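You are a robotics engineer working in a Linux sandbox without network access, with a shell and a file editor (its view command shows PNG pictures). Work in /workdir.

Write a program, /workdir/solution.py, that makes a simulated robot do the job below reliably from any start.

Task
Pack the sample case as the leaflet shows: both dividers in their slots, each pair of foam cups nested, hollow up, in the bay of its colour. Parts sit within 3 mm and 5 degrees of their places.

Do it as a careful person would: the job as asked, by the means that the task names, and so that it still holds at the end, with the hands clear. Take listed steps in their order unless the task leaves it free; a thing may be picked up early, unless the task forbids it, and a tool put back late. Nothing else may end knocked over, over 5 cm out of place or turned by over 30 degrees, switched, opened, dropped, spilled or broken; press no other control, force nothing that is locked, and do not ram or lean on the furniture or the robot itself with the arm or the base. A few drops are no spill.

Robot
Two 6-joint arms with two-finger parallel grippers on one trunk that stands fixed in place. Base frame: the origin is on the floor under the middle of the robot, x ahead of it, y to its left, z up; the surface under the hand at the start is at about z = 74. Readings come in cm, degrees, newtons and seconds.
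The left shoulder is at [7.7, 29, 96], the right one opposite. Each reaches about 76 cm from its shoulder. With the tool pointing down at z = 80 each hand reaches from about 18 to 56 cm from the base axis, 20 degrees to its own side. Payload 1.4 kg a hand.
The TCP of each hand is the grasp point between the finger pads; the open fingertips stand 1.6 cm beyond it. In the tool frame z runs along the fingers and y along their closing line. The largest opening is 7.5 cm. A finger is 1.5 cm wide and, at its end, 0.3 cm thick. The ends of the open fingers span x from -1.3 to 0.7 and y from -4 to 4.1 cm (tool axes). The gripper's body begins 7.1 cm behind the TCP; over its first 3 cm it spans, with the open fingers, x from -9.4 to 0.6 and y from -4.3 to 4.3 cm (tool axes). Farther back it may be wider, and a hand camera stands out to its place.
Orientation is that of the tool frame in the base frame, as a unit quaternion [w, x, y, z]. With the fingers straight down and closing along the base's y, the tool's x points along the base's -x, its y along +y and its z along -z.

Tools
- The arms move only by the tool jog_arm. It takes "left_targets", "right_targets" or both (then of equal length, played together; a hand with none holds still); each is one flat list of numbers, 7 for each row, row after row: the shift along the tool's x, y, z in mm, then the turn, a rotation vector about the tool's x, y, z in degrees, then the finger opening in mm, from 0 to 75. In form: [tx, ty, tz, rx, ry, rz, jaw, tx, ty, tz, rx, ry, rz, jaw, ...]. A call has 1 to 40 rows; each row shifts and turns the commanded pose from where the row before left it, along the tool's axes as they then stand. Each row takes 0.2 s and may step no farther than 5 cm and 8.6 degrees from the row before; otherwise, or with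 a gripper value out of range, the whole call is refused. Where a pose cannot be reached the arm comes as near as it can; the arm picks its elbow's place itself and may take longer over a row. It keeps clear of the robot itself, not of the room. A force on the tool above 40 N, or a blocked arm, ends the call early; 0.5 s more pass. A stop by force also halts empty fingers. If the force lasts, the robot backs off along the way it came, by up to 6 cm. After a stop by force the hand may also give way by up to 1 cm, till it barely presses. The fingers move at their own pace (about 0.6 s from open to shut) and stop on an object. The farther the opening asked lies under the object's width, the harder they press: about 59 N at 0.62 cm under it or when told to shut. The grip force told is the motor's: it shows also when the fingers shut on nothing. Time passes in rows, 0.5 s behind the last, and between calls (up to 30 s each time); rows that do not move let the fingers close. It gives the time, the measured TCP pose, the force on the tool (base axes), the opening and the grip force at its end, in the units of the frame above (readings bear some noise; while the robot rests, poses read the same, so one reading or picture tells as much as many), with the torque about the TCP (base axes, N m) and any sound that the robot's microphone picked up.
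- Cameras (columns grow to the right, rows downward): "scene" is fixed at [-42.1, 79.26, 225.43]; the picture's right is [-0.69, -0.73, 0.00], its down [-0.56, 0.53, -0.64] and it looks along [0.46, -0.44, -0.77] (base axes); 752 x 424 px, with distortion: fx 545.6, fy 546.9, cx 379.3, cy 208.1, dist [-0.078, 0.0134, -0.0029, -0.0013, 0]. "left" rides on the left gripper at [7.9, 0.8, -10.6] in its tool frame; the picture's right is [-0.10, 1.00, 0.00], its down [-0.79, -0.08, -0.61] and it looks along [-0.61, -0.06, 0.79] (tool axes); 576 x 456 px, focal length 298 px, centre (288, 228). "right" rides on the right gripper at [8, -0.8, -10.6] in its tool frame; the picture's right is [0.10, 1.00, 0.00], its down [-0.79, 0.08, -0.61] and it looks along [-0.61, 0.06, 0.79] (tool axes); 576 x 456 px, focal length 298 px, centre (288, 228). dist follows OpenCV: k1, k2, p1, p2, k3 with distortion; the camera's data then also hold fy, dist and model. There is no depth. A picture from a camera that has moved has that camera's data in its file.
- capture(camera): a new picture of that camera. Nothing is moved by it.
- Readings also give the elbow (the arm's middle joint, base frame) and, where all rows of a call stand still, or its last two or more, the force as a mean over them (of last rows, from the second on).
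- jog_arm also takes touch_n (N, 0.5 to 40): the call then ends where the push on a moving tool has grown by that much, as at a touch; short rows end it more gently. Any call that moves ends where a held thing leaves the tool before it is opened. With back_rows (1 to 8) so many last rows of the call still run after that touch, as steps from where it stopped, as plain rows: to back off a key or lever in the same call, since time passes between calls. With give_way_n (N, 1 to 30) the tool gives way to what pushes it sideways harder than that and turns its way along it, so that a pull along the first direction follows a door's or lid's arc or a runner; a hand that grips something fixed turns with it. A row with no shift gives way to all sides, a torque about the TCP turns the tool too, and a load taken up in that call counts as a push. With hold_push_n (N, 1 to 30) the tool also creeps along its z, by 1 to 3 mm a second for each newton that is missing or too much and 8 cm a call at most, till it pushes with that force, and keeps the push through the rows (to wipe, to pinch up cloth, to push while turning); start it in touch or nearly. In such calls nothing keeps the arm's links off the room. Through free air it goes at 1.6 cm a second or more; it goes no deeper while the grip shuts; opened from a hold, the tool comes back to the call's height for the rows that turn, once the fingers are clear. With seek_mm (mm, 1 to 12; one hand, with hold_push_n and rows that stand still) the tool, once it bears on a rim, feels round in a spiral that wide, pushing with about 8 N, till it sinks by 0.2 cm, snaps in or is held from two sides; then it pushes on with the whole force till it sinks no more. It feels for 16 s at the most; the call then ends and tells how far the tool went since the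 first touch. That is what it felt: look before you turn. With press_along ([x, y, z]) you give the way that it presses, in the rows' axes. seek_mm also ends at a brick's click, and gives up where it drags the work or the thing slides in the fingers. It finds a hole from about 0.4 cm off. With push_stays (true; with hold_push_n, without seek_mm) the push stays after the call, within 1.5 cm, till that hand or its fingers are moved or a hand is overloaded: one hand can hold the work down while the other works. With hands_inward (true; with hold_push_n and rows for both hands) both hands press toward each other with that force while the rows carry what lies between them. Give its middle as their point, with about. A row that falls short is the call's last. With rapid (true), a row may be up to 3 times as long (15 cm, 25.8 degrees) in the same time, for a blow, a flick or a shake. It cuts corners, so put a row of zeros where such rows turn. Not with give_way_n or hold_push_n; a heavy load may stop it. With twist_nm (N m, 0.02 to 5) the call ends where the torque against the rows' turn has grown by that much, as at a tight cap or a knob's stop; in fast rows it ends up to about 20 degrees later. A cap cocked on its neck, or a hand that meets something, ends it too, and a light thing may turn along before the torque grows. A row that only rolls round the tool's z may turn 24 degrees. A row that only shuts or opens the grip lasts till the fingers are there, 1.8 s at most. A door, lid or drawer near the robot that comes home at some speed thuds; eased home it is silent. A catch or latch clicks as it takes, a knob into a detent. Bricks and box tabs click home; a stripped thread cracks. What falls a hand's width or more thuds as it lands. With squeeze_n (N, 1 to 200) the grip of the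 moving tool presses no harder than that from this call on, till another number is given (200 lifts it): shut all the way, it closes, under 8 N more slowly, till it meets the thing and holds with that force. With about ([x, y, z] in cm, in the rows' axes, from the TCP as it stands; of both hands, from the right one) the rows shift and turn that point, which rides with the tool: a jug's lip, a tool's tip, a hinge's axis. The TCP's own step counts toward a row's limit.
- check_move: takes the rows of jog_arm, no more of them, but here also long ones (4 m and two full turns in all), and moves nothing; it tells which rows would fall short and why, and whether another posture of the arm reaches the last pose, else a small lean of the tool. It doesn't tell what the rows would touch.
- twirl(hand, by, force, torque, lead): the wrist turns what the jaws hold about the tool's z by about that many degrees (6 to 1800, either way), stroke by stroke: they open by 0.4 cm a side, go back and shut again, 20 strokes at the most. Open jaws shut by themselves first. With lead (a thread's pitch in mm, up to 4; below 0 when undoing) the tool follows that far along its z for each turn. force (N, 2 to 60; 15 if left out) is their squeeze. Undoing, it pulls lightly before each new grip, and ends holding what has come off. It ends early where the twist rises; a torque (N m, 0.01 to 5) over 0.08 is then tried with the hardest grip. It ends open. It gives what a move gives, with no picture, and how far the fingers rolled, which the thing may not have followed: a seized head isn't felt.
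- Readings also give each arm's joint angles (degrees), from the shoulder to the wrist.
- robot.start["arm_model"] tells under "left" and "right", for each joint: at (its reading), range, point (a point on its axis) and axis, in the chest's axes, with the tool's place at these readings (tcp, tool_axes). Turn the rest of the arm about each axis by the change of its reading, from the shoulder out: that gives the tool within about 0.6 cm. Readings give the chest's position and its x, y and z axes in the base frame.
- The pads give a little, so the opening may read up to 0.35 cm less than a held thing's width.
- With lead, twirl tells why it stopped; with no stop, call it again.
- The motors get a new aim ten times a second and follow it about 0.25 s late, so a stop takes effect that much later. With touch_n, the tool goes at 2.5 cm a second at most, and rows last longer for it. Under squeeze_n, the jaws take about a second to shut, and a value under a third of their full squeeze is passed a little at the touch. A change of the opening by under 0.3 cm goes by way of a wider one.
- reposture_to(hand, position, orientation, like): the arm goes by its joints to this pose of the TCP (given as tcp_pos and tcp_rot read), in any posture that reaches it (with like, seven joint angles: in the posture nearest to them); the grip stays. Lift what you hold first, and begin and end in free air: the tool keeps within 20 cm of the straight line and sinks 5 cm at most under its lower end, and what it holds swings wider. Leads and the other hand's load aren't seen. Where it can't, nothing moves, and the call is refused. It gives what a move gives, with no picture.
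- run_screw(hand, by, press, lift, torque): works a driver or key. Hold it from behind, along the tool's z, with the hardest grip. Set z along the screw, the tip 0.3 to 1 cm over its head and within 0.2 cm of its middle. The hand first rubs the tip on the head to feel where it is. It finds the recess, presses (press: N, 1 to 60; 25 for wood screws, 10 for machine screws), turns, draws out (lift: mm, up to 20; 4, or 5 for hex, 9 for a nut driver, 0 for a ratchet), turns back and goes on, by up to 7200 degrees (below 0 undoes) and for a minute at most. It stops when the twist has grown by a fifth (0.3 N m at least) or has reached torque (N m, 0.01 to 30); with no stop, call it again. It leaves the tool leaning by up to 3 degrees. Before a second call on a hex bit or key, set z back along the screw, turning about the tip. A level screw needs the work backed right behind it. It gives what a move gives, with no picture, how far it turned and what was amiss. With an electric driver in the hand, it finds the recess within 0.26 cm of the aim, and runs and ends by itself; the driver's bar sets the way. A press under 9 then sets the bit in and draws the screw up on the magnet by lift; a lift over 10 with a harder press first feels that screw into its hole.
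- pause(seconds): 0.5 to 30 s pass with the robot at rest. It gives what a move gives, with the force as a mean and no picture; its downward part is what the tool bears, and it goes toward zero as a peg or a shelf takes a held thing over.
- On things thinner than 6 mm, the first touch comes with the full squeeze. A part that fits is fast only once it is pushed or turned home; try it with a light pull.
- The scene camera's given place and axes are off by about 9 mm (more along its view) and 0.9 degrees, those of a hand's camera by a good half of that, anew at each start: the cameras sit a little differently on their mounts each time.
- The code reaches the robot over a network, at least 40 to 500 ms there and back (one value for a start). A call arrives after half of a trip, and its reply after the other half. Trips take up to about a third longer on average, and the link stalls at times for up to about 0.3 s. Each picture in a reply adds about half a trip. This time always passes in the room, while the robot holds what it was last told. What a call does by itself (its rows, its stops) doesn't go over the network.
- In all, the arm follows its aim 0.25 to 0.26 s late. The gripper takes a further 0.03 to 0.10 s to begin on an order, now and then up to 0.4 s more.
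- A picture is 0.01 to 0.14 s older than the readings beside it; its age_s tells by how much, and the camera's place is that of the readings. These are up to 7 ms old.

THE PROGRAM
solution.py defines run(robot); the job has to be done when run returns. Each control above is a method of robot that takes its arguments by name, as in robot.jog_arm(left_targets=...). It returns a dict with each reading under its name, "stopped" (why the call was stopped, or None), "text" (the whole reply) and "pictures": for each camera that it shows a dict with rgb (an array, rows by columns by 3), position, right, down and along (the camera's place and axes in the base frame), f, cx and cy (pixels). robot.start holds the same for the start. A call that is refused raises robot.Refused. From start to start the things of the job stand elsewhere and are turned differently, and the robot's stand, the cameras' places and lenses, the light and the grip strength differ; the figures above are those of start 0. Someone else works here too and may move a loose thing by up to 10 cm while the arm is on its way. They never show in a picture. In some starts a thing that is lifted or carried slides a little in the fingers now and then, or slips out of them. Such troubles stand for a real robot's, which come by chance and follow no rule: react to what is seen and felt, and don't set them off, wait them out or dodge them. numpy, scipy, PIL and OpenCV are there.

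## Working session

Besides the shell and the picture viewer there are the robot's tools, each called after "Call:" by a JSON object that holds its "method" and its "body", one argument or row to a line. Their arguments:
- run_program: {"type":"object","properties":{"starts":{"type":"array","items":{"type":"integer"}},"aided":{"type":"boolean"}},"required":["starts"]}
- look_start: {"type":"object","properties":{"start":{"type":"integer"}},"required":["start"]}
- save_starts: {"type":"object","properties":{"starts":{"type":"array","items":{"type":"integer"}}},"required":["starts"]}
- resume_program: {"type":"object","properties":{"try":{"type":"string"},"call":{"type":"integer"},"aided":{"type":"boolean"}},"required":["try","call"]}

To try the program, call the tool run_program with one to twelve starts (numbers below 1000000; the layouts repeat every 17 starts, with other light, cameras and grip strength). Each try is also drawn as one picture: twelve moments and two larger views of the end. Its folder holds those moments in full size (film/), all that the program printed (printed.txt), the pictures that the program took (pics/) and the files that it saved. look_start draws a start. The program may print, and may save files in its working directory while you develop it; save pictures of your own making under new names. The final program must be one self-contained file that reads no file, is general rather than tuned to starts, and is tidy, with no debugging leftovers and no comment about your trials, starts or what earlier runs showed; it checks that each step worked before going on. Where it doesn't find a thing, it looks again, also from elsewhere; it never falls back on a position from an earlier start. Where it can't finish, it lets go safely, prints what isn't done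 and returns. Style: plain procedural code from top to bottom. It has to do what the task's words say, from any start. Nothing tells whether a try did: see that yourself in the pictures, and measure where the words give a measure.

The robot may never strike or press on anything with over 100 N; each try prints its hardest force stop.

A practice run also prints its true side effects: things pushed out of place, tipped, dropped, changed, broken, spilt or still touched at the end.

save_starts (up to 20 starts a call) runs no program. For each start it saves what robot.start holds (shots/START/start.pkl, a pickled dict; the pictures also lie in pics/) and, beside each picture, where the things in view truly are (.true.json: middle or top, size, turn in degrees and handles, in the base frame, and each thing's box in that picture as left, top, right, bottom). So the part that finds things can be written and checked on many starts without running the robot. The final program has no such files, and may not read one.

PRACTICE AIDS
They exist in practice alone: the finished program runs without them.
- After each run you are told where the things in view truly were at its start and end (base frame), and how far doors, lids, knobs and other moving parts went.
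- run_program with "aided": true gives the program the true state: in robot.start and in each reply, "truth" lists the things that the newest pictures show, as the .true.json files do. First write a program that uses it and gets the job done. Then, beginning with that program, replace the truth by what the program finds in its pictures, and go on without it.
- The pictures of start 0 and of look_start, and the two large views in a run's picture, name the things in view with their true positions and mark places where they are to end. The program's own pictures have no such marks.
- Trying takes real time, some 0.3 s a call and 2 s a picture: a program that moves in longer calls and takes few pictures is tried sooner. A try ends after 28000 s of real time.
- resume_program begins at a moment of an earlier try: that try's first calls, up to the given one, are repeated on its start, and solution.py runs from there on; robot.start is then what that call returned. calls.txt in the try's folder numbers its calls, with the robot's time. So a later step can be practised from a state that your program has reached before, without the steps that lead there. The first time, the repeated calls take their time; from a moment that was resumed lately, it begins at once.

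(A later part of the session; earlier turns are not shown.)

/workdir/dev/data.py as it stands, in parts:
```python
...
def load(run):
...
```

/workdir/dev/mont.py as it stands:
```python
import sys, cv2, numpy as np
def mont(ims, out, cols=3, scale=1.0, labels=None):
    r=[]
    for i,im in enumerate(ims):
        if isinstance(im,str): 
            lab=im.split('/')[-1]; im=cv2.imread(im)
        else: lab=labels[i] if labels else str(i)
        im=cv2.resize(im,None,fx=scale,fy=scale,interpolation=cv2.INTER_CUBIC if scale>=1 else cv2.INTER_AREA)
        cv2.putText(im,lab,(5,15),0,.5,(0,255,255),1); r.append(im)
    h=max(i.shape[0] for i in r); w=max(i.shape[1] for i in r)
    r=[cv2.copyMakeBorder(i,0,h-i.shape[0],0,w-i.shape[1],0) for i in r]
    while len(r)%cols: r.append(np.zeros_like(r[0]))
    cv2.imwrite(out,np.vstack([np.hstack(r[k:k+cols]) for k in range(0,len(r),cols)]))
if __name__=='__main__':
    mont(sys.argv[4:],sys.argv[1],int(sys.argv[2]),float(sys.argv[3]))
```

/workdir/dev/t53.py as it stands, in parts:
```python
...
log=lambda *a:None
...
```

```bash
cd /workdir/dev; cat pa_handle.py pb_main.py; cat dbg.py
```

```text
# ---------------------------------------------------------------- handling

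SQUEEZE = 15
# The jaws read less than the first width when they are empty, and more than the second on more than one wall.
GRIP_WIDTHS = (0.135, 0.58)


def firmly(stopped):
    if stopped:
        raise Trouble(f'the arm was stopped ({stopped})')


def sight_resting(world, arm, thing):
    """Look at a thing that the hand is about to take, and make sure that it is about where it was thought to be."""
    view, before = look(world, arm), place_of(thing)
    play = ([0.6, 0.6, 0.3], [3, 3, 4]) if thing['kind'] == 'cup' else ([0.3, 0.4, 0.1], [0.3, 0.3, 1])
    fits = [fit_thing(world, [view], before, hinged(before, before, *play), thing, reaches) for reaches in (NARROW, BROAD)]
    fit = max(fits, key=merit)
    log('   resting', thing['name'], offset(fit['pose'], before), fit['count'], fit['share'], fit['good'])
    if not fit['good']:
        mistrust(world, thing)
        raise Trouble(f'the {called(thing)} is not where it was')
    put(thing, fit['pose'], thing['carrier'])
    distance, angle = apart(fit['pose'], before)
    if distance > 1.0 or angle > 9:
        raise Trouble(f'the {called(thing)} has shifted')


def feel_held(arm):
    """Tell by the jaws' width whether the hand still holds its thing, and note its loss."""
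    if arm['thing'] is not None and arm['width'] < GRIP_WIDTHS[0]:
        lose(arm['thing'])
        arm['thing'] = None
    return arm['thing'] is not None


def sight_held(world, arm, views):
    """Measure how the thing sits in the fingers. Its own hand's camera sees a divider only edge on."""
    thing, pads = arm['thing'], true_tool(arm) @ shift(0, 0, 1.1)
    if not feel_held(arm):
        raise Trouble(f'the {called(thing)} is not in the fingers')
    edge_on = thing['kind'] == 'divider' and len(views) == 1
    if edge_on:
        play, slips = ([0.3, 0.15, 0.02], [0.2, 0.2, 1.5]), np.zeros((1, 6))
    elif thing['kind'] == 'divider':
        play = ([0.5, 0.15, 0.3], [2, 5, 2.5])
        slips = stack(*grid([0, 0.7, -0.7], [0], [0, 0.5], [0], [0, 5, -5, 11, -11, 18, -18, 27, -27], [0]))
    else:
        play = ([0.5, 0.2, 0.3], [4, 5, 4])
        slips = stack(*grid([0], [0], [0], [0, 12, -12], [0, 11, -11, 24, -24, 40, -40], [0, 12, -12]))
    fits = []
    for slip in slips[np.argsort(length(slips * [12, 12, 12, 1, 1, 1]))]:
        T = pads @ nudged(np.eye(4), slip) @ inverse(pads) @ place_of(thing)
        fits.append(fit_thing(world, views, T, hinged(T, pads, *play), thing, BROAD if thing['kind'] == 'cup' else NARROW))
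        if max(fit['good'] * fit['share'] for fit in fits) > 0.82 - 0.01 * len(fits):
            break
    fit = max(fits, key=merit)
    log('   held', thing['name'], hinged(fit['pose'], pads, 1, 1) @ offset(fit['pose'], place_of(thing)), fit['count'], fit['share'], fit['good'], len(fits), 'width', arm['width'])
    if fit['good']:
        put(thing, fit['pose'], arm)
    elif not edge_on:
        raise Trouble(f'the {called(thing)} cannot be made out in the fingers')


def grasp(world, move):
    """Shut the fingers on the thing with the planned grip. Gives the tool's pose there."""
    arm, thing, grip = move['arm'], move['thing'], move['grip']
    log('move', called(thing), arm['hand'], move['cost'], move['width'])
    thing['failed'].append(grip)
    take_over(world, arm)
    if not travel(world, arm, backed(place_of(thing) @ grip), jaw=10 * move['width']):
        raise Trouble(f'there is no free way to the {called(thing)}')
    for back in (2, 0):
        sight_resting(world, arm, thing)
        tool = place_of(thing) @ grip @ shift(z=-back)
        firmly(slide(arm, tool, 0.8))
        settle(arm, tool, 0.12 if back else 0.05, 3)
    if apart(true_tool(arm), tool)[0] > 0.25:
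        raise Trouble(f'the fingers do not get to the {called(thing)}')
    start = place_of(thing)
    set_jaw(arm, 0, squeeze_n=SQUEEZE)
    log('   at grip', offset(true_tool(arm), tool), arm['width'])
    if apart(eased(thing, start, tool), tool)[0] > 0.1:
        tool = eased(thing, start, tool)
        firmly(slide(arm, tool, 0.6))
        settle(arm, tool, 0.1, 3, 2)
        log('   eased', offset(true_tool(arm), tool), arm['width'])
    if not GRIP_WIDTHS[0] < arm['width'] < GRIP_WIDTHS[1] + move['loose'] - LOOSE:
        set_jaw(arm, 10 * move['width'])
        mistrust(world, thing)
        raise Trouble(f'the fingers did not shut on the {called(thing)} as they should')
    thing.update(carrier=arm, pose=inverse(move['hold']), packed=None, origin=start)
    arm.update(thing=thing, loose=move['loose'])
    return tool


def pick_up(world, move):
    """Take the thing and lift it clear."""
    arm, thing = move['arm'], move['thing']
    for cup in nested_with(world, thing, place_of(thing)):
        cup['packed'] = None
    tool = grasp(world, move)
    for lift in way_up(world, thing, thing['origin']):
        firmly(slide(arm, lift @ tool, 1.0))
    jog(arm, rest=2)
    sight_held(world, arm, [look(world, arm)])
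    thing['failed'].pop()


def tool_for(arm, goal, lift=np.eye(4)):
    """The tool pose that holds the thing ready to be let go at the goal, shifted by lift."""
    return lift @ release_tools(arm['thing'], goal, inverse(arm['thing']['pose']))


def post_watcher(world, arm, goal):
    """Bring the other hand's camera to where it sees the face of the divider that the arm is about to insert."""
    other, T = partner(world, arm), place_of(goal)
    distance, slant, yaw, twist = grid([26, 30, 34, 38], [40, 48, 56, 64], np.arange(-180, 180, 10), [0, 20, -20])
    poses = viewpoints(other, T[:3, 3] + 3 * UP, distance, slant, yaw, twist)
    askew = np.abs(wrap(yaw - heading(T) - 90, 90))
    eyes = (poses @ other['seat'])[:, :3, 3]
    targets = apply(T, [[-11, 0, 4], [0, 0, 4], [11, 0, 4]])
    sights = targets + np.linspace(0.15, 1, 8)[:, None, None] * (eyes[:, None, None] - targets)
    balls, radii = arm_balls(arm, true_tool(arm))
    hidden = ((length(sights[..., None, :] - balls) - radii).min((1, 3)) < 1).sum(1)
    penalty = (askew / 35) ** 2 + distance / 12 + np.abs(slant - 56) / 25 + 2 * hidden
    clear = joint_room(other, reading_for(other, poses)) > 5
    clear[clear] = partner_gap(world, other, poses[clear], tool_for(arm, goal)) > 1.5
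    if not travel(world, other, best_first(world, other, poses[clear], penalty[clear]), jaw=0):
        raise Trouble('the other hand finds no place to watch from')


def sight_work(world, arm, goal, watched=False):
    """Measure the case and the held thing anew, if `watched` with the other hand's camera as well."""
    views = [look(world, arm)]
    if goal['carrier'] is not None:
        case = sight_case(world, views[0])
        if case is None:
            raise Trouble('the case is not where it was')
        world['case']['pose'] = case
    if watched:
        view = look(world, partner(world, arm))
        seen = sight_case(world, view)
        if seen is None:
            raise Trouble('the other hand does not see the case')
        views.append(dict(view, pose=world['case']['pose'] @ inverse(seen) @ view['pose']))
    sight_held(world, arm, views)


def steer(world, arm, goal, height, within, tries):
    """Bring the held thing to a height over its goal, and correct it by the pictures. Tells how far off it stays."""
    thing = arm['thing']
    divider = thing['kind'] == 'divider'
    for _ in range(tries):
        if not np.isfinite(held_rating(world, arm, goal, -0.2)):
            raise Trouble(f'the {called(thing)} has turned too far in the fingers')
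        tool = tool_for(arm, goal, shift(z=height))
        firmly(slide(arm, tool, 0.8))
        settle(arm, tool, 0.5 * within, 11 if divider else 5, 5 if tries > 1 else 1)
        sight_work(world, arm, goal, divider)
        wanted = tool_for(arm, goal, shift(z=height)) @ thing['pose']
        skin = SKIN[thing['kind']]
        miss = length((apply(place_of(thing), skin) - apply(wanted, skin)) * [1, 1, 0.6]).max()
        log('   at', height, 'miss', miss, offset(place_of(thing), wanted), 'tool', offset(true_tool(arm), tool))
        if miss < within:
            break
    return miss


def let_go(arm):
    """Open the fingers a little, if they hold something, and draw them out along themselves."""
    thing = arm['thing']
    if thing is not None:
        put(thing, place_of(thing))
        set_jaw(arm, 10 * arm['loose'])
        spy(arm)
        arm['thing'] = None
    tool = true_tool(arm)
    if tool[2, 3] + TIP * tool[2, 2] < CLUTTER_TOP + 0.6:
        slide(arm, tool @ shift(z=-1.6), 0.5)
        slide(arm, backed(tool))
        jog(arm, rest=1)


def release(world, arm, goal):
    """Let the held thing go at the goal, and see how a cup sits there."""
    thing = arm['thing']
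    let_go(arm)
    thing.update(pose=goal['pose'], carrier=goal['carrier'])
    if goal['carrier'] is not None and thing['kind'] == 'cup':
        view = look(world, arm)
        case = sight_case(world, view)
        if case is not None:
            world['case']['pose'] = case
            if inspect(world, view, thing) and not thing['packed']:
                thing['packed'] = None


def lower_cup(world, arm, goal):
    for height, within, tries in ((0.7, 0.2, 2), (0, 0.1, 5)):
        within = within if goal['carrier'] else 0.3
        if steer(world, arm, goal, height, within, tries) > 3 * within:
            raise Trouble(f"the {called(arm['thing'])} does not get down to its place")
    log('   release', offset(true_tool(arm), tool_for(arm, goal)), 'lift', (tool_for(arm, goal) @ arm['thing']['pose'])[2, 3] - place_of(goal)[2, 3], 'gap', clearance(world, arm, true_tool(arm), arm['loose'], [t for t in world['things'] if t['name'] == arm['thing']['name']]), 'az', unit((true_tool(arm) - place_of(goal))[:2, 3]))


def set_down(world, arm, goal):
    """Carry the held thing to the goal, lower it under the cameras' watch and let it go."""
    thing = arm['thing']
    high = way_up(world, thing, place_of(goal))[-1]
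    take_over(world, arm)
    if not travel(world, arm, tool_for(arm, goal, high)):
        raise Trouble(f'there is no free way for the {called(thing)}')
    sight_work(world, arm, goal)
    if thing['kind'] == 'divider':
        post_watcher(world, arm, goal)
        sight_work(world, arm, goal, True)
        for height, within, tries in ((4.85, 0.1, 6), (3.8, 0.25, 1), (1.8, 0.3, 1), (0, 0.2, 2)):
            if steer(world, arm, goal, height, within, tries) > 2 * within:
                raise Trouble(f'the {called(thing)} does not go into its slots')
    else:
        steer(world, arm, goal, high[2, 3] - 1, 0.4, 2)
        lower_cup(world, arm, goal)
    release(world, arm, goal)


def reseat(world, move, goal):
    """Shift a cup, or a nested pair, to the goal without taking it out of its bay."""
    arm = move['arm']
    tool = grasp(world, move)
    try:
        firmly(slide(arm, shift(z=0.5) @ tool, 0.5))
        sight_work(world, arm, goal)
        lower_cup(world, arm, goal)
        release(world, arm, goal)
    finally:
        let_go(arm)


# ---------------------------------------------------------------- the job

def due(world):
    """The things that can serve for the first step of the leaflet that is not done."""
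    for divider in world['things'][:2]:
        if not divider['packed']:
            return [divider]
    for count, bay in itertools.product((2, 1), range(len(BAYS))):
        waiting = [t for t in world['things'] if t.get('bay') == bay and not t['packed']]
        if len(waiting) == count:
            return waiting
    return []


def topmost_stray(world):
    """The highest thing that lies in the case without being packed, or None."""
    strays = [t for t in world['things']
              if not t['packed'] and t['pose'] is not None and not is_held(t) and over_case(world, place_of(t))]
    return max(strays, key=lambda thing: place_of(thing)[2, 3], default=None)


def take(world, things):
    """Pick up one of the things with a grip for its place or, failing that, for a spot where it can be taken anew."""
    for opening, goals in itertools.product(OPENINGS[things[0]['kind']], (places_of, free_spots)):
        moves = [best_move(world, thing, goals(world, thing), opening) for thing in things]
        if any(moves):
            pick_up(world, min(filter(None, moves), key=lambda move: move['cost']))
            return
    raise Trouble(f'there is no grip for a {called(things[0])}')


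def put_right(world, thing):
    """Reseat a cup that stands near its place, or a pair that is well nested. Anything else has to come out."""
    thing['retries'] += 1
    goal, pair = nearest_place(world, thing), bool(nested_with(world, thing, place_of(thing)))
    distance, angle = apart(place_of(thing), place_of(goal))
    near = distance < 1.2 and angle < (3.7 if pair else 15) and pair == bool(goal['layer'])
    if thing['kind'] == 'cup' and near and thing['retries'] % 4:
        if pair:
            miss = apply(thing['pose'], 3.2 * UP) - BAYS[thing['bay']]
            goal.update(pose=shift(*-miss[:2]) @ thing['pose'], layer=0)
        move = best_move(world, thing, [goal], OPENINGS['cup'][1], pair)
        if move:
            reseat(world, move, goal)
            return
    take(world, [thing])


def deliver(world, arm):
    """Bring the held thing to its place. A cup is set down on the board instead if it is not its turn, if something
    has to come out of the case first, or if the grip does not allow its place."""
    thing = arm['thing']
    ready = thing['kind'] == 'divider' or topmost_stray(world) is None and any(t is thing for t in due(world))
    for enough, goals in itertools.product((-0.08, -0.18), (places_of(world, thing) * ready, free_spots(world, thing))):
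        costs = [held_rating(world, arm, goal, enough) for goal in goals]
        log('   deliver', np.array(costs))
        if np.isfinite(costs).any():
            set_down(world, arm, goals[np.argmin(costs)])
            return
    raise Trouble(f'the {called(thing)} cannot be set down as it is held')


def next_step(world):
    """Do the most pressing thing. Tells whether there was any."""
    holder = next((arm for arm in world['arms'] if arm['thing'] is not None), None)
    stray, wanted = topmost_stray(world), due(world)
    lost = [thing for thing in world['things'] if thing['pose'] is None and thing['last'] is not None]
    found = [thing for thing in wanted if thing['pose'] is not None]
    if stray is not None and stray['packed'] is None:
        inspect_closely(world, stray)
    elif lost:
        survey(world, lost)
        for thing in lost:
            thing['last'] = None
    elif holder is not None:
        deliver(world, holder)
    elif stray is not None:
        put_right(world, stray)
    elif found:
        take(world, found)
    elif wanted:
        survey(world, wanted, any)
        if all(thing['pose'] is None for thing in wanted):
            raise Trouble(f'a {called(wanted[0])} is not to be seen')
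    return bool(wanted)


def get_clear(world):
    """Bring both hands up into free air, with what they still hold."""
    for arm in world['arms']:
        jog(arm, rest=2)
        if feel_held(arm):
            slide(arm, way_up(world, arm['thing'], place_of(arm['thing']))[-1] @ true_tool(arm), 1.0)
        else:
            let_go(arm)


def pack(world):
    """Work through the steps, taking stock after any trouble, until a last review finds everything in place."""
    troubles, shaken = [], False
    for _ in range(160):
        try:
            if shaken:
                get_clear(world)
                review(world)
                shaken = False
            if not next_step(world):
                review(world)
                if not due(world):
                    return
        except (Trouble, world['arms'][0]['robot'].Refused) as trouble:
            print(f'Trouble: {trouble}')
            log('TROUBLE', trouble)
            troubles, shaken = troubles + [str(trouble)], True
            if troubles.count(str(trouble)) > 5 or len(troubles) > 25:
                raise
    raise Trouble('the parts do not come to sit in their places')


def put_back(world, arm):
    """Lower what the hand holds where it was taken from, or else where it is, until it nearly touches, and let go."""
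    thing = arm['thing']
    travel(world, arm, way_up(world, thing, thing['origin'])[-1] @ thing['origin'] @ inverse(thing['pose']))
    skin = apply(place_of(thing), SKIN[thing['kind']])
    drop = max(distance_to(skin, *solids(world, [thing])).min() - 0.2, 0)
    slide(arm, shift(z=-drop) @ true_tool(arm), 0.5, touch_n=20)
    let_go(arm)


def give_up(world):
    """Leave the hands empty and clear, as far as that can be done."""
    for arm in world['arms']:
        try:
            if feel_held(arm):
                put_back(world, arm)
            let_go(arm)
        except (Trouble, arm['robot'].Refused) as trouble:
            print(f'Trouble: {trouble}')
            set_jaw(arm, 20 * LOOSE)


def run(robot):
    world = make_world(robot)
    things = make_things()
    try:
        learn_arms(world)
        world['things'] = things
        measure_platform(world, survey(world, things))
        pack(world)
        print('The case is packed.')
    except (Trouble, robot.Refused) as trouble:
        give_up(world)
        print(f'Stopped: {trouble}. Not packed:', ', '.join(called(thing) for thing in things if not thing['packed']))


import pickle as _pk, time as _time
np.set_printoptions(precision=2, suppress=True, linewidth=200)
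_LOG = open('log.txt', 'w')
_VIEWS = []
def log(*a):
    print(*[round(x, 2) if isinstance(x, float) else x for x in a], file=_LOG, flush=True)
def _snap(world):
    import copy
    w = dict(world, arms=[{k: v for k, v in a.items()} for a in world['arms']])
    robots = [a['robot'] for a in world['arms']]
    for a in world['arms']: a['robot'] = None
    w = copy.deepcopy(world)
    for a, r in zip(world['arms'], robots): a['robot'] = r
    return w
_N = [0]
def look(world, arm):
    import inspect as _insp
    reply = arm['robot'].capture(camera=arm['hand'])
    picture = reply['pictures'][arm['hand']]
    who = '<'.join(f.function for f in _insp.stack()[1:4])
    _pk.dump(dict(world=_snap(world), hand=arm['hand'], picture=picture, who=who, truth=reply.get('truth')), open('view%03d.pkl' % _N[0], 'wb'))
    log('[view %d]' % _N[0], arm['hand'], who)
    world['truth'] = reply.get('truth')
    _N[0] += 1
    return make_view(world, arm, picture)
_JOGS = []
_jog = jog
def jog(arm, path=(), jaw=None, rest=0, **options):
    before = arm['read']
    out = _jog(arm, path, jaw, rest, **options)
    aim = path[-1] if len(path) else before
    _JOGS.append((_N[0], arm['hand'], len(path), rest, posture(arm, before), posture(arm, aim), posture(arm, arm['read']), before, aim, arm['read']))
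    if len(_JOGS) % 50 == 0:
        _pk.dump(_JOGS, open('jogs.pkl', 'wb'))
    return out
def spy(arm):
    reply = arm['robot'].capture(camera=arm['hand'])
    _pk.dump(reply.get('truth'), open('spy%03d.pkl' % _N[0], 'wb'))
```

```bash
cd /workdir/dev; cat v.py; cat lib.py; cat sub.py; grep -n -B14 -A10 "not in the fingers" ../runs/019_start13/log.txt | cut -c1-220 | head -80
```

```text
# v.py run n1 n2 ... : montage with the world's model drawn
from lib import *
run=sys.argv[1]; ims=[]; labs=[]; zoom=float(__import__('os').environ.get('Z',1))
for n in map(int,sys.argv[2:]):
    W,a,v,d=saved(run,n); im=draw(v,[],zoom)
    if not __import__('os').environ.get('RAW'):
        b,c=solids(W)
        draw(v,visible(v,moved_edges(W['case']['pose'],np.vstack([FLOOR_EDGES,OUTER_RIM,INNER_RIM])),b,c),zoom,im=im)
        for t in W['things']:
            if t['pose'] is None: continue
            e=np.vstack(cup_edges(place_of(t),v)) if t['kind']=='cup' else divider_edges(place_of(t),v)
            draw(v,visible(v,e,*solids(W,[t])),zoom,(0,0,255),im)
    ims.append(im); labs.append('%d %s %s'%(n,a['hand'],d['who'][:40]))
mont(ims,'../tmp/m.png',int(__import__('os').environ.get('C',3)),1,labs)
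import glob, pickle, types, json, time, sys
for _f in sorted(glob.glob('/workdir/dev/p[0-9a-z]_*.py')): exec(compile(open(_f).read(), _f, 'exec'))
from mont import mont
np.set_printoptions(precision=2, suppress=True, linewidth=170)
def fake(s): return types.SimpleNamespace(start=pickle.load(open(f'/workdir/shots/{s}/start.pkl','rb')))
def truth(s): return json.load(open(f'/workdir/shots/{s}/pics/000_scene.true.json'))['things']
def draw(view, pts, zoom=1, colour=(0,255,0), im=None):
    if im is None: im=cv2.resize((255*(np.clip(view['image'],0,255)[...,::-1]/255)**.8).astype(np.uint8),None,fx=zoom,fy=zoom,interpolation=cv2.INTER_CUBIC)
    if len(pts):
        for p in (project(view,pts[:,:3])+.5)*zoom-.5:
            if np.abs(p).max()<5000: cv2.circle(im,tuple((p*16).astype(int)),10,colour,-1,cv2.LINE_AA,4)
    return im
def log(*a): print(*[round(x, 2) if isinstance(x, float) else x for x in a])
def saved(run, n):
    d=pickle.load(open(f'/workdir/runs/{run}/view{n:03d}.pkl','rb')); W=d['world']; a=[x for x in W['arms'] if x['hand']==d['hand']][0]
    return W,a,make_view(W,a,d['picture']),d
class Fake:
    Refused=RuntimeError
    def __init__(s,n):
        s.start=fake(n).start; s.T={h:read_pose(s.start,h) for h in HANDS}; s.w={h:7.5 for h in HANDS}; s.rows=0
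    def jog_arm(s,left_targets=None,right_targets=None,**o):
        h='left' if left_targets else 'right'
        for r in np.reshape(left_targets or right_targets,(-1,7)):
            assert length(r[:3])<50 and length(r[3:6])<8.6,r
            s.T[h]=s.T[h]@nudged(np.eye(4),r[:6]/[10,10,10,1,1,1]); s.w[h]=r[6]/10; s.rows+=1
        q=Rotation.from_matrix(s.T[h][:3,:3]).as_quat()
        return {'stopped':None,h+'_tcp_pos':s.T[h][:3,3]+BOARD_HEIGHT*UP,h+'_tcp_rot':q[[3,0,1,2]],h+'_gripper_width':s.w[h]}
def true_world(s):
    r=Fake(s); W=make_world(r); tr=truth(s); c=[t for t in tr if t['name']=='sample case'][0]['centre']
    W.update(home=shift(c[0],c[1]),doubt=0); W['case']['pose']=W['home']
    for name,t in zip(DIVIDERS,tr[:2]): W['things'].append(dict(kind='divider',name=name,carrier=None,pose=shift(*t['centre'][:2],2.2)@turn(z=90)))
    for b,t in zip((0,0,1,1,2,2,3,3),[t for t in tr if t['name']=='foam cup']):
        side=np.sign(t['centre'][1]-c[1])
        W['things'].append(dict(kind='cup',name='cup%d'%b,bay=b,carrier=None,pose=shift(*t['centre'][:2],t['centre'][2]-74.8)@turn(x=-side*t['tilt'])@turn(z=t['yaw'])@shift(z=-1.8)))
    return W
def sub(f,a,b):
    s=open(f).read(); assert s.count(a)==1,(f,s.count(a),a); open(f,'w').write(s.replace(a,b))
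def cut(f,a,b,new):
    s=open(f).read(); i=s.index(a); j=s.index(b,i+1) if b else len(s); open(f,'w').write(s[:i]+new+s[j:])
229-   deliver [ 0. inf]
230-[view 75] right sight_work<set_down<deliver
231-   case [ 0.1   0.02 -0.12  0.11 -0.12  0.03] 250 0.95 0.93 1
232-   held pink [-0.03 -0.02 -0.05  0.01  0.05 -0.37] 131 0.9 True 1 width 0.17
233-[view 76] right sight_work<steer<set_down
234-   case [-0.06  0.06 -0.   -0.01  0.01  0.06] 243 0.97 0.94 1
235-   held pink [ 0.04 -0.01  0.02  0.11  0.03  0.19] 137 0.94 True 1 width 0.15
236-   at 4.91 miss 0.23 [ 0.03 -0.21  0.13 -0.33  0.31 -0.04] tool [ 0.01 -0.09  0.16 -0.35  0.39  0.23]
237-[view 77] right sight_work<steer<lower_cup
238-   case [-0.02  0.06  0.08  0.09 -0.05  0.13] 286 0.94 0.88 1
239-   held pink [ 0.02 -0.    0.01 -0.02 -0.06  0.08] 138 0.95 True 1 width 0.15
240-   at 0.7 miss 0.12 [-0.01 -0.1  -0.08 -0.02  0.1  -0.05] tool [-0.02 -0.03  0.02 -0.01  0.08  0.11]
241-[view 78] right sight_work<steer<lower_cup
242-   case [-0.01 -0.02 -0.06 -0.08  0.07 -0.  ] 271 0.92 0.84 1
243:TROUBLE the pink cup is not in the fingers
244-[view 79] left look_at<find_case<review
245-   case [ 0.13 -0.06 -0.03  0.15  0.3  -0.03] 605 0.98 0.93 1
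246-   measured blue divider [(np.int64(85), np.float64(0.98))]
247-INSPECT blue divider 0 True [-0.03 -0.05] [ 0.01  0.01  0.01  0.16 -0.17  0.08]
248-   measured yellow divider [(np.int64(86), np.float64(1.0))]
249-INSPECT yellow divider 0 True [-0.03 -0.02] [-0.02 -0.02  0.08 -0.06  0.02  0.07]
250-   measured black cup [(np.int64(125), np.float64(0.86))]
251-INSPECT black cup 0 True [0.12] [-0.06 -0.09 -0.11 -1.   -1.12 -1.96]
252-   noticed beige 0.29 [ 48.38 -14.24  -0.16] 0.01
253-   noticed black 0.32 [48.05 25.8  -0.03] 0.01
```

```bash
cd /workdir/dev; RAW=1 C=2 python3 v.py 019_start13 77 78 79 80
```

```text
(no output)
```

View /workdir/tmp/m.png

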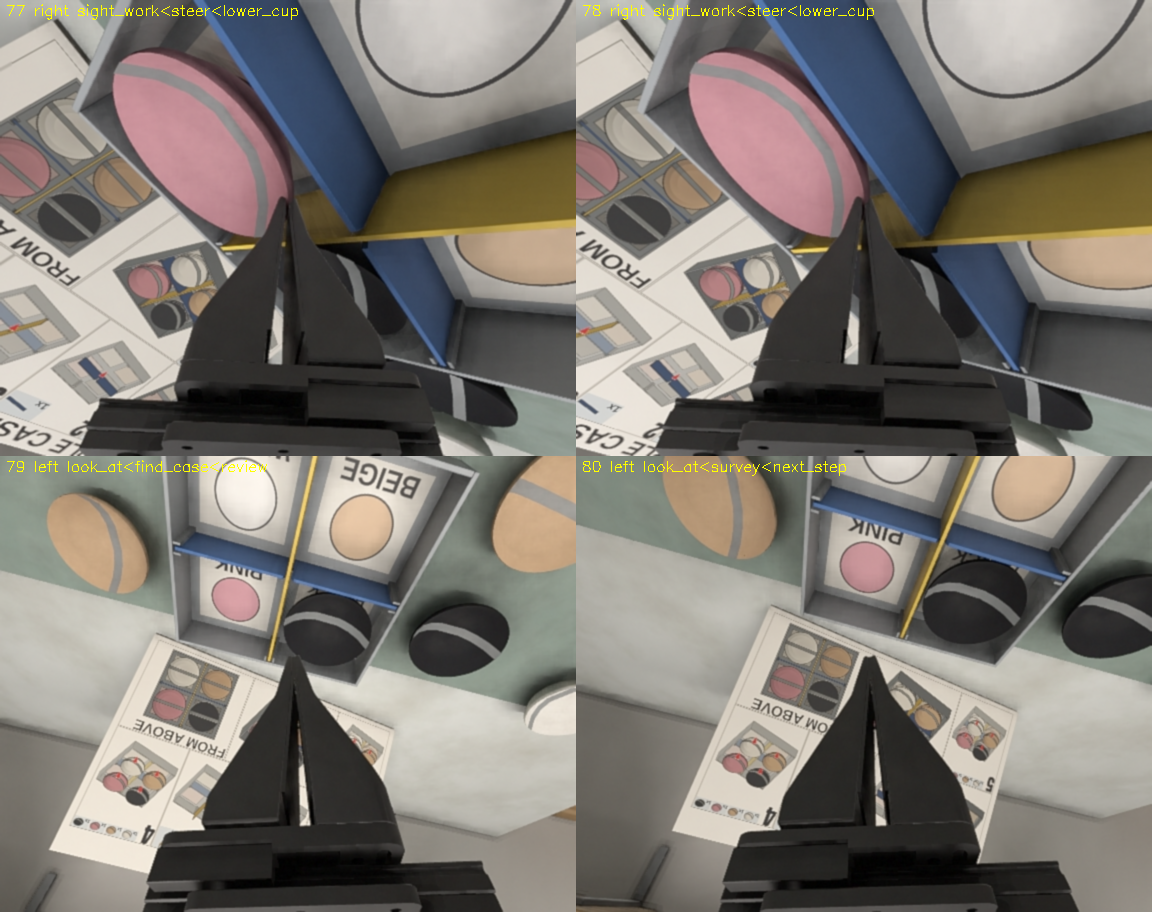

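```bash
cd /workdir/dev; cat > t60.py <<'E'
import glob,re,pickle,numpy as np,collections
W=collections.defaultdict(list)
for f in sorted(glob.glob('../runs/01[789]_*/log.txt')):
    for l in open(f):
        m=re.match(r'   held (\w+) .* width ([\d.]+)',l)
        if m: W['div' if m[1] in('blue','yellow') else 'cup'].append(float(m[2]))
for k,v in W.items(): print(k,len(v),np.percentile(v,[0,1,5,25,50,75,95,100]))
E
python3 t60.py; cat > t61.py <<'E'
from lib import *
import re
for run in sys.argv[1:]:
    ws=[]
    for f in sorted(glob.glob(f'../runs/{run}/view*.pkl'))[20::3]:
        d=pickle.load(open(f,'rb'))
        for a in d['world']['arms']:
            if a['hand']==d['hand'] and a['jaw']==0 and a['thing'] is None: ws.append((a['hand'][0],round(a['width'],2)))
    print(run,ws)
E
python3 t61.py 019_start13 019_start18 019_start8 019_start12 019_start23; cat t53.py
```

```text
div 440 [0.22 0.23 0.24 0.25 0.26 0.27 0.28 0.3 ]
cup 1193 [0.14 0.15 0.17 0.18 0.2  0.23 0.31 0.48]
019_start13 [('r', 0.0), ('r', 0.0), ('r', 0.0), ('r', 0.0), ('r', 0.0), ('l', 0.0), ('l', 0.0), ('l', 0.0), ('l', 0.0), ('l', 0.0), ('r', 0.17), ('r', 0.14), ('l', 0.0), ('l', 0.0), ('l', 0.0), ('r', 0.04), ('l', 0.0), ('l', 0.0), ('r', 0.04), ('r', 0.04), ('l', 0.0), ('l', 0.0), ('r', 0.04), ('l', 0.0), ('l', 0.0), ('r', 0.04), ('r', 0.04), ('l', 0.0), ('l', 0.0), ('r', 0.04), ('l', 0.0), ('l', 0.0), ('r', 0.04), ('r', 0.04), ('l', 0.0), ('l', 0.0), ('r', 0.04), ('l', 0.0), ('l', 0.0), ('r', 0.04), ('r', 0.04), ('l', 0.0), ('l', 0.0), ('r', 0.04), ('l', 0.0), ('l', 0.0), ('r', 0.04), ('r', 0.04), ('l', 0.0), ('l', 0.0), ('r', 0.04), ('l', 0.0), ('l', 0.0), ('r', 0.04), ('r', 0.04)]
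019_start18 [('l', 0.0), ('l', 0.0), ('l', 0.0), ('l', 0.0), ('r', 0.0), ('r', 0.13), ('r', 0.12), ('l', 0.0), ('l', 0.0), ('r', 0.13), ('l', 0.0), ('r', 0.13), ('l', 0.0), ('r', 0.12), ('l', 0.0), ('r', 0.12), ('r', 0.11), ('l', 0.0), ('r', 0.11), ('r', 0.1), ('r', 0.1), ('l', 0.0), ('r', 0.1), ('l', 0.0), ('r', 0.1), ('l', 0.0), ('r', 0.09), ('r', 0.09), ('r', 0.09), ('r', 0.09), ('l', 0.0), ('r', 0.08), ('r', 0.06), ('l', 0.0), ('r', 0.06), ('r', 0.06), ('r', 0.05), ('l', 0.0), ('r', 0.01), ('r', 0.02)]
019_start8 [('l', 0.01), ('l', 0.01), ('r', 0.01), ('l', 0.01), ('l', 0.01), ('l', 0.01), ('l', 0.01), ('r', 0.0), ('r', 0.0), ('r', 0.0), ('r', 0.01)]
019_start12 [('l', 0.0), ('l', 0.0), ('l', 0.0), ('l', 0.0), ('l', 0.0), ('r', 0.0)]
019_start23 [('r', 0.01), ('r', 0.01), ('l', 0.0), ('l', 0.0), ('l', 0.0)]
# depth of all holds (along the wall from the rim), after the first look
from lib import *
log=lambda *a:None
out=[]
for run in sys.argv[1:]:
    L=open(f'/workdir/runs/{run}/log.txt').read().split('\n')
    for i,l in enumerate(L):
        if l.startswith('move'): mv=l.split()
        if l.startswith('[view') and 'pick_up<take<next' in l and mv[2]=='cup':
            n=int(l.split()[1][:-1]); W,a,v,d=saved(run,n); th=a['thing']
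            f=lambda: ((apply(inverse(th['pose']),finger_section(TIP,0,1)[[0,2]])))
            dep=lambda t:(4.97-length(t[:,:2]))*.545+(3.62-t[:,2])*.839
            nor=lambda t:((length(t[:,:2])-4.97)*.839+(3.62-t[:,2])*.545).mean()
            p=dep(f())
            try: sight_held(W,a,[v])
            except Trouble: print(run[-2:],n,'lost',p); continue
            q=dep(f()); nxt=[x for x in L[i:i+30] if x.startswith('TROUBLE') or 'release' in x][:1]
            out.append((q.max(),'%s %d %s planned %s held %s normal %.2f w %.2f case %d %s'%(run[-2:],n,mv[1],p,q,nor(f()),a['width'],over_case(W,th['origin']),'SLIP' if nxt and 'left the tool' in nxt[0] else '')))
for _,s in out: print('%.2f'%_,s)
```

```bash
cd /workdir/dev; grep -h "at grip" ../runs/01[789]_*/log.txt | awk '{print $NF}' | sort -n | head -20 | tr '\n' ' '; echo; cat > t62.py <<'E'
from lib import *
for run,lo,hi in (('019_start13',74,130),('019_start18',100,190)):
    o=[]
    for n in range(lo,hi):
        d=pickle.load(open(f'../runs/{run}/view{n:03d}.pkl','rb')); a=d['world']['arms'][1]
        o.append('%d%s:%.2f'%(n,d['hand'][0],a['width']))
    print(run,' '.join(o))
E
python3 t62.py
```

```text
0.0 0.0 0.0 0.0 0.01 0.01 0.01 0.01 0.01 0.02 0.05 0.07 0.09 0.09 0.1 0.11 0.13 0.14 0.15 0.16 
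019_start13 74r:0.16 75r:0.17 76r:0.15 77r:0.15 78r:0.09 79l:0.14 80l:0.14 81l:0.14 82r:0.15 83l:0.15 84r:0.14 85l:0.14 86l:0.14 87r:0.13 88r:0.13 89l:0.13 90l:0.13 91l:0.13 92l:0.13 93r:0.16 94l:0.16 95r:0.17 96l:0.17 97l:0.17 98r:0.14 99r:0.19 100l:0.16 101l:0.16 102l:0.16 103l:0.16 104l:0.16 105l:0.16 106l:0.16 107l:0.16 108l:0.16 109l:0.16 110l:0.16 111l:0.16 112l:0.16 113r:1.96 114r:1.96 115r:0.19 116r:0.19 117r:0.19 118r:0.19 119r:0.19 120r:0.19 121r:0.19 122r:0.19 123r:0.19 124r:0.19 125r:0.83 126l:0.83 127l:0.83 128l:0.83 129l:0.83
019_start18 100r:2.04 101r:0.15 102r:0.15 103r:0.15 104r:0.15 105r:0.13 106r:0.13 107r:0.13 108r:0.12 109r:0.12 110r:0.12 111l:0.12 112r:0.12 113l:0.12 114r:0.12 115r:0.12 116l:0.12 117l:0.12 118r:0.13 119r:0.13 120r:0.13 121r:0.13 122l:0.13 123r:0.13 124l:0.13 125r:0.13 126r:0.13 127l:0.13 128l:0.13 129r:0.12 130r:0.12 131r:0.12 132l:0.12 133l:0.12 134l:0.12 135r:0.12 136r:0.12 137r:0.12 138l:0.12 139r:0.11 140r:0.11 141r:0.11 142l:0.11 143l:0.11 144l:0.11 145r:0.11 146r:0.11 147r:0.11 148l:0.11 149r:0.10 150r:0.10 151r:0.10 152r:0.10 153r:0.10 154r:0.10 155l:0.10 156l:0.10 157l:0.10 158r:0.10 159r:0.10 160r:0.10 161l:0.10 162r:0.10 163r:0.10 164r:0.10 165l:0.10 166l:0.10 167l:0.10 168r:0.09 169r:0.09 170r:0.09 171l:0.09 172r:0.09 173r:0.09 174r:0.09 175r:0.09 176r:0.09 177r:0.09 178r:0.09 179r:0.09 180l:0.08 181l:0.08 182l:0.08 183r:0.08 184r:0.08 185r:0.08 186l:0.08 187r:0.06 188r:0.06 189r:0.06
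```

```bash
cd /workdir/dev; cat > t62.py <<'E'
from lib import *
for run,lo,hi in (('019_start13',130,400),):
    o=[]
    for n in range(lo,hi):
        try: d=pickle.load(open(f'../runs/{run}/view{n:03d}.pkl','rb'))
        except Exception: break
        a=d['world']['arms'][1]
        o.append('%d%s:%.2f'%(n,d['hand'][0],a['width']))
    print(run,' '.join(o[:140]))
E
python3 t62.py; grep -n "TROUBLE" ../runs/019_start13/log.txt;  grep -n "TROUBLE" ../runs/019_start18/log.txt; grep -n "TROUBLE" ../runs/019_start8/log.txt
```

```text
019_start13 130l:0.83 131l:0.83 132l:0.83 133l:0.83 134l:0.83 135l:0.83 136l:0.83 137l:0.83 138l:0.83 139l:0.83 140l:0.83 141l:0.83 142l:0.83 143l:0.83 144l:0.83 145l:0.83 146l:0.83 147l:0.83 148l:0.83 149l:0.83 150l:0.83 151l:0.83 152l:0.83 153r:0.04 154r:0.04 155r:0.04 156l:0.04 157r:0.04 158l:0.04 159l:0.04 160l:0.04 161l:0.04 162l:0.04 163r:0.04 164r:0.04 165r:0.04 166l:0.04 167r:0.04 168l:0.04 169l:0.04 170l:0.04 171l:0.04 172l:0.04 173l:0.04 174r:0.04 175r:0.04 176r:0.04 177l:0.04 178r:0.04 179l:0.04 180l:0.04 181l:0.04 182l:0.04 183l:0.04 184r:0.04 185r:0.04 186r:0.04 187l:0.04 188r:0.04 189l:0.04 190l:0.04 191l:0.04 192l:0.04 193l:0.04 194l:0.04 195r:0.04 196r:0.04 197r:0.04 198l:0.04 199r:0.04 200l:0.04 201l:0.04 202l:0.04 203l:0.04 204l:0.04 205r:0.04 206r:0.04 207r:0.04 208l:0.04 209r:0.04 210l:0.04 211l:0.04 212l:0.04 213l:0.04 214l:0.04 215l:0.04 216r:0.04 217r:0.04 218r:0.04 219l:0.04 220r:0.04 221l:0.04 222l:0.04 223l:0.04 224l:0.04 225l:0.04 226r:0.04 227r:0.04 228r:0.04 229l:0.04 230r:0.04 231l:0.04 232l:0.04 233l:0.04 234l:0.04 235l:0.04 236l:0.04 237r:0.04 238r:0.04 239r:0.04 240l:0.04 241r:0.04 242l:0.04 243l:0.04 244l:0.04 245l:0.04 246l:0.04 247r:0.04 248r:0.04 249r:0.04 250l:0.04 251r:0.04 252l:0.04 253l:0.04 254l:0.04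 255l:0.04 256l:0.04 257l:0.04 258r:0.04 259r:0.04 260r:0.04 261l:0.04 262r:0.04 263l:0.04 264l:0.04 265l:0.04 266l:0.04 267l:0.04 268r:0.04 269r:0.04
243:TROUBLE the pink cup is not in the fingers
538:TROUBLE a pink cup is not to be seen
591:TROUBLE a pink cup is not to be seen
644:TROUBLE a pink cup is not to be seen
697:TROUBLE a pink cup is not to be seen
750:TROUBLE a pink cup is not to be seen
803:TROUBLE a pink cup is not to be seen
343:TROUBLE the black cup is not in the fingers
438:TROUBLE a black cup is not to be seen
495:TROUBLE a black cup is not to be seen
560:TROUBLE a black cup is not to be seen
596:TROUBLE the black cup is not where it was
403:TROUBLE the fingers did not shut on the pink cup as they should
425:TROUBLE the fingers do not get to the pink cup
444:TROUBLE the fingers did not shut on the pink cup as they should
561:TROUBLE the beige cup is not where it was
```

```bash
cd /workdir/dev; python3 t53.py 019_start8 019_start12 019_start18 019_start23 019_start13 2>&1 | sort -n | cut -c1-140
```

```text
   held beige [ 0.   -0.03 -0.07 -2.06  0.51  1.93] 105 0.93 True 1 width 0.19
   held beige [ 0.07 -0.03 -0.05 -2.39  0.37  2.27] 93 0.85 True 1 width 0.2
   held beige [ 0.1  -0.07  0.1  -3.42 -0.03 -2.17] 97 0.85 True 1 width 0.21
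   held beige [ 0.11 -0.01 -0.05  3.18  0.31 -4.76] 102 0.9 True 1 width 0.23
   held beige [ 0.15  0.02 -0.15 -1.9   0.59  2.69] 101 0.91 True 1 width 0.2
   held beige [-0.    0.   -0.15  1.89  0.25 -3.44] 102 0.92 True 1 width 0.2
   held beige [-0.02 -0.01 -0.01 -3.71  0.4   5.28] 111 0.89 True 1 width 0.2
   held beige [-0.02 -0.02 -0.1   3.77  0.89 -5.46] 101 0.88 True 1 width 0.2
   held beige [-0.11  0.03 -0.12 -2.08  0.31  2.41] 91 0.83 True 1 width 0.22
   held black [ 0.    0.01  0.09  5.24  0.31 -2.79] 119 0.93 True 1 width 0.15
   held black [ 0.09 -0.08  0.02 -2.74  0.38  2.66] 120 0.94 True 1 width 0.19
   held black [ 0.1   0.05  0.11  3.98  3.26 -9.14] 111 0.88 True 1 width 0.18
   held black [ 0.1   0.1   0.06  7.4   0.19 -3.22] 117 0.92 True 1 width 0.15
   held black [ 0.12  0.06  0.06 -3.49  2.31  8.41] 103 0.76 True 6 width 0.19
   held black [ 0.14 -0.07  0.03  2.41  2.1  -7.75] 113 0.92 True 1 width 0.21
   held black [ 0.24 -0.01 -0.07  3.38  1.9  -7.72] 111 0.92 True 1 width 0.21
   held black [-0.03  0.02  0.06  2.53 -0.   -1.99] 105 0.89 True 1 width 0.17
   held black [-0.03 -0.   -0.07 -2.28  0.28  2.94] 123 0.92 True 1 width 0.18
   held black [-0.06 -0.06 -0.   -2.9   0.98  2.41] 105 0.83 True 1 width 0.23
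   held black [-0.07 -0.    0.02 -2.24  0.39  2.92] 117 0.89 True 1 width 0.19
   held pink [ 0.   -0.05 -0.03 -3.22  0.14  0.37] 110 0.92 True 1 width 0.19
   held pink [ 0.03  0.01 -0.05  4.4   1.25 -5.42] 120 0.95 True 1 width 0.2
   held pink [ 0.04 -0.02  0.02  3.37 -0.35  1.05] 119 0.94 True 1 width 0.24
   held pink [ 0.04 -0.08 -0.05  2.7   0.24 -3.59] 132 0.96 True 1 width 0.19
   held pink [ 0.08  0.01 -0.04  4.5   0.37 -5.36] 107 0.9 True 1 width 0.18
   held pink [ 0.11  0.08 -0.1  -3.83  0.26  5.91] 124 0.98 True 1 width 0.31
   held pink [ 0.18  0.   -0.11 -3.17  1.19  5.88] 118 0.94 True 1 width 0.19
   held pink [-0.01 -0.02 -0.02 -2.01  0.07  0.97] 99 0.89 True 1 width 0.17
   held pink [-0.03  0.03 -0.08 -1.25  1.33  5.76] 114 0.97 True 1 width 0.25
   held pink [-0.03  0.04 -0.05  2.54 -0.18  1.02] 124 0.88 True 1 width 0.18
   held pink [0.15 0.12 0.11 6.   0.03 1.38] 139 0.95 True 1 width 0.16
   held white [ 0.01  0.07 -0.1   3.09 -0.03  1.06] 107 0.93 True 1 width 0.17
   held white [ 0.01 -0.03  0.1  -3.07  0.57  7.48] 96 0.79 True 4 width 0.18
   held white [ 0.01 -0.09  0.06 -3.48 -0.14 -1.29] 100 0.88 True 1 width 0.18
   held white [ 0.02 -0.02 -0.05 -2.63  0.05  1.4 ] 98 0.88 True 1 width 0.18
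   held white [ 0.05 -0.   -0.    1.96  0.98 -3.17] 102 0.91 True 1 width 0.17
   held white [ 0.06 -0.02 -0.09  3.36  0.83 -5.18] 106 0.9 True 1 width 0.21
   held white [ 0.08  0.   -0.16  2.11 -0.44  0.41] 121 0.84 True 1 width 0.18
   held white [ 0.19  0.07  0.01  4.34  0.88 -6.18] 116 0.92 True 1 width 0.17
   held white [-0.   -0.06 -0.17 -3.57 -0.43 -2.42] 108 0.95 True 1 width 0.21
0.38 23 124 white planned [0.27 0.46] held [0.19 0.38] normal 0.01 w 0.18 case 0 
0.39 18 212 black planned [0.46 0.46] held [0.39 0.39] normal 0.05 w 0.15 case 0 
0.40 12 108 black planned [0.46 0.46] held [0.33 0.4 ] normal 0.01 w 0.18 case 0 
0.44 23 97 black planned [0.46 0.46] held [0.39 0.44] normal 0.11 w 0.19 case 0 
0.45 18 101 black planned [0.46 0.46] held [0.44 0.45] normal -0.03 w 0.15 case 0 
0.46 13 141 black planned [0.46 0.46] held [0.41 0.46] normal 0.12 w 0.21 case 0 
0.47 13 74 pink planned [0.23 0.6 ] held [0.09 0.47] normal -0.07 w 0.16 case 0 
0.48 12 140 beige planned [0.46 0.46] held [0.48 0.48] normal 0.04 w 0.20 case 0 
0.48 12 149 white planned [0.46 0.46] held [0.45 0.48] normal -0.02 w 0.17 case 0 
0.48 12 91 beige planned [0.23 0.6 ] held [0.1  0.48] normal -0.03 w 0.21 case 0 
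0.51 18 255 white planned [0.09 0.46] held [0.13 0.51] normal 0.02 w 0.18 case 0 
0.53 23 115 beige planned [0.46 0.46] held [0.51 0.53] normal 0.06 w 0.23 case 0 
0.53 t8 148 pink planned [0.46 0.46] held [0.51 0.53] normal 0.05 w 0.18 case 0 
0.54 18 233 pink planned [0.46 0.46] held [0.52 0.54] normal 0.05 w 0.20 case 0 
0.54 t8 96 white planned [0.23 0.6 ] held [0.17 0.54] normal -0.05 w 0.18 case 0 
0.55 12 119 pink planned [0.09 0.46] held [0.16 0.55] normal 0.12 w 0.31 case 0 
0.55 18 62 black planned [0.23 0.6 ] held [0.19 0.55] normal 0.02 w 0.17 case 0 
0.55 t8 112 pink planned [0.46 0.46] held [0.53 0.55] normal 0.07 w 0.25 case 0 
0.57 t8 104 black planned [0.46 0.46] held [0.51 0.57] normal 0.06 w 0.21 case 0 
0.57 t8 171 white planned [0.46 0.46] held [0.55 0.57] normal 0.07 w 0.21 case 0 
0.58 18 245 beige planned [0.46 0.46] held [0.57 0.58] normal 0.08 w 0.20 case 0 
0.58 23 57 black planned [0.41 0.6 ] held [0.37 0.58] normal -0.03 w 0.19 case 0 
0.59 12 72 pink planned [0.41 0.6 ] held [0.4  0.59] normal 0.07 w 0.24 case 0 
0.60 12 60 black planned [0.41 0.6 ] held [0.41 0.6 ] normal 0.04 w 0.19 case 0 
0.60 23 107 pink planned [0.46 0.46] held [0.55 0.6 ] normal 0.05 w 0.19 case 0 
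0.61 13 128 white planned [0.41 0.6 ] held [0.4  0.61] normal 0.05 w 0.17 case 0 
0.62 18 74 pink planned [0.23 0.6 ] held [0.25 0.62] normal 0.02 w 0.17 case 0 
0.62 t8 163 beige planned [0.27 0.46] held [0.43 0.62] normal 0.04 w 0.20 case 0 
0.63 t8 66 black planned [0.41 0.6 ] held [0.43 0.63] normal -0.01 w 0.23 case 0 
0.64 13 104 pink planned [0.41 0.6 ] held [0.44 0.64] normal -0.01 w 0.19 case 0 
0.65 23 75 beige planned [0.41 0.6 ] held [0.45 0.65] normal 0.02 w 0.20 case 0 
0.66 23 66 pink planned [0.41 0.6 ] held [0.46 0.66] normal 0.13 w 0.19 case 0 
0.66 t8 75 pink planned [0.23 0.6 ] held [0.29 0.66] normal 0.00 w 0.18 case 0 
0.67 13 115 beige planned [0.23 0.6 ] held [0.29 0.67] normal 0.01 w 0.19 case 0 
0.68 13 64 black planned [0.41 0.6 ] held [0.49 0.68] normal 0.04 w 0.18 case 0 
0.69 18 90 white planned [0.23 0.6 ] held [0.32 0.69] normal -0.02 w 0.17 case 0 
0.73 12 100 white planned [0.23 0.6 ] held [0.35 0.73] normal 0.04 w 0.18 case 0 
0.74 18 82 beige planned [0.41 0.6 ] held [0.52 0.74] normal 0.07 w 0.20 case 0 
0.74 t8 86 beige planned [0.41 0.6 ] held [0.56 0.74] normal 0.07 w 0.22 case 0 
0.77 23 87 white planned [0.23 0.6 ] held [0.39 0.77] normal -0.01 w 0.21 case 0 
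```

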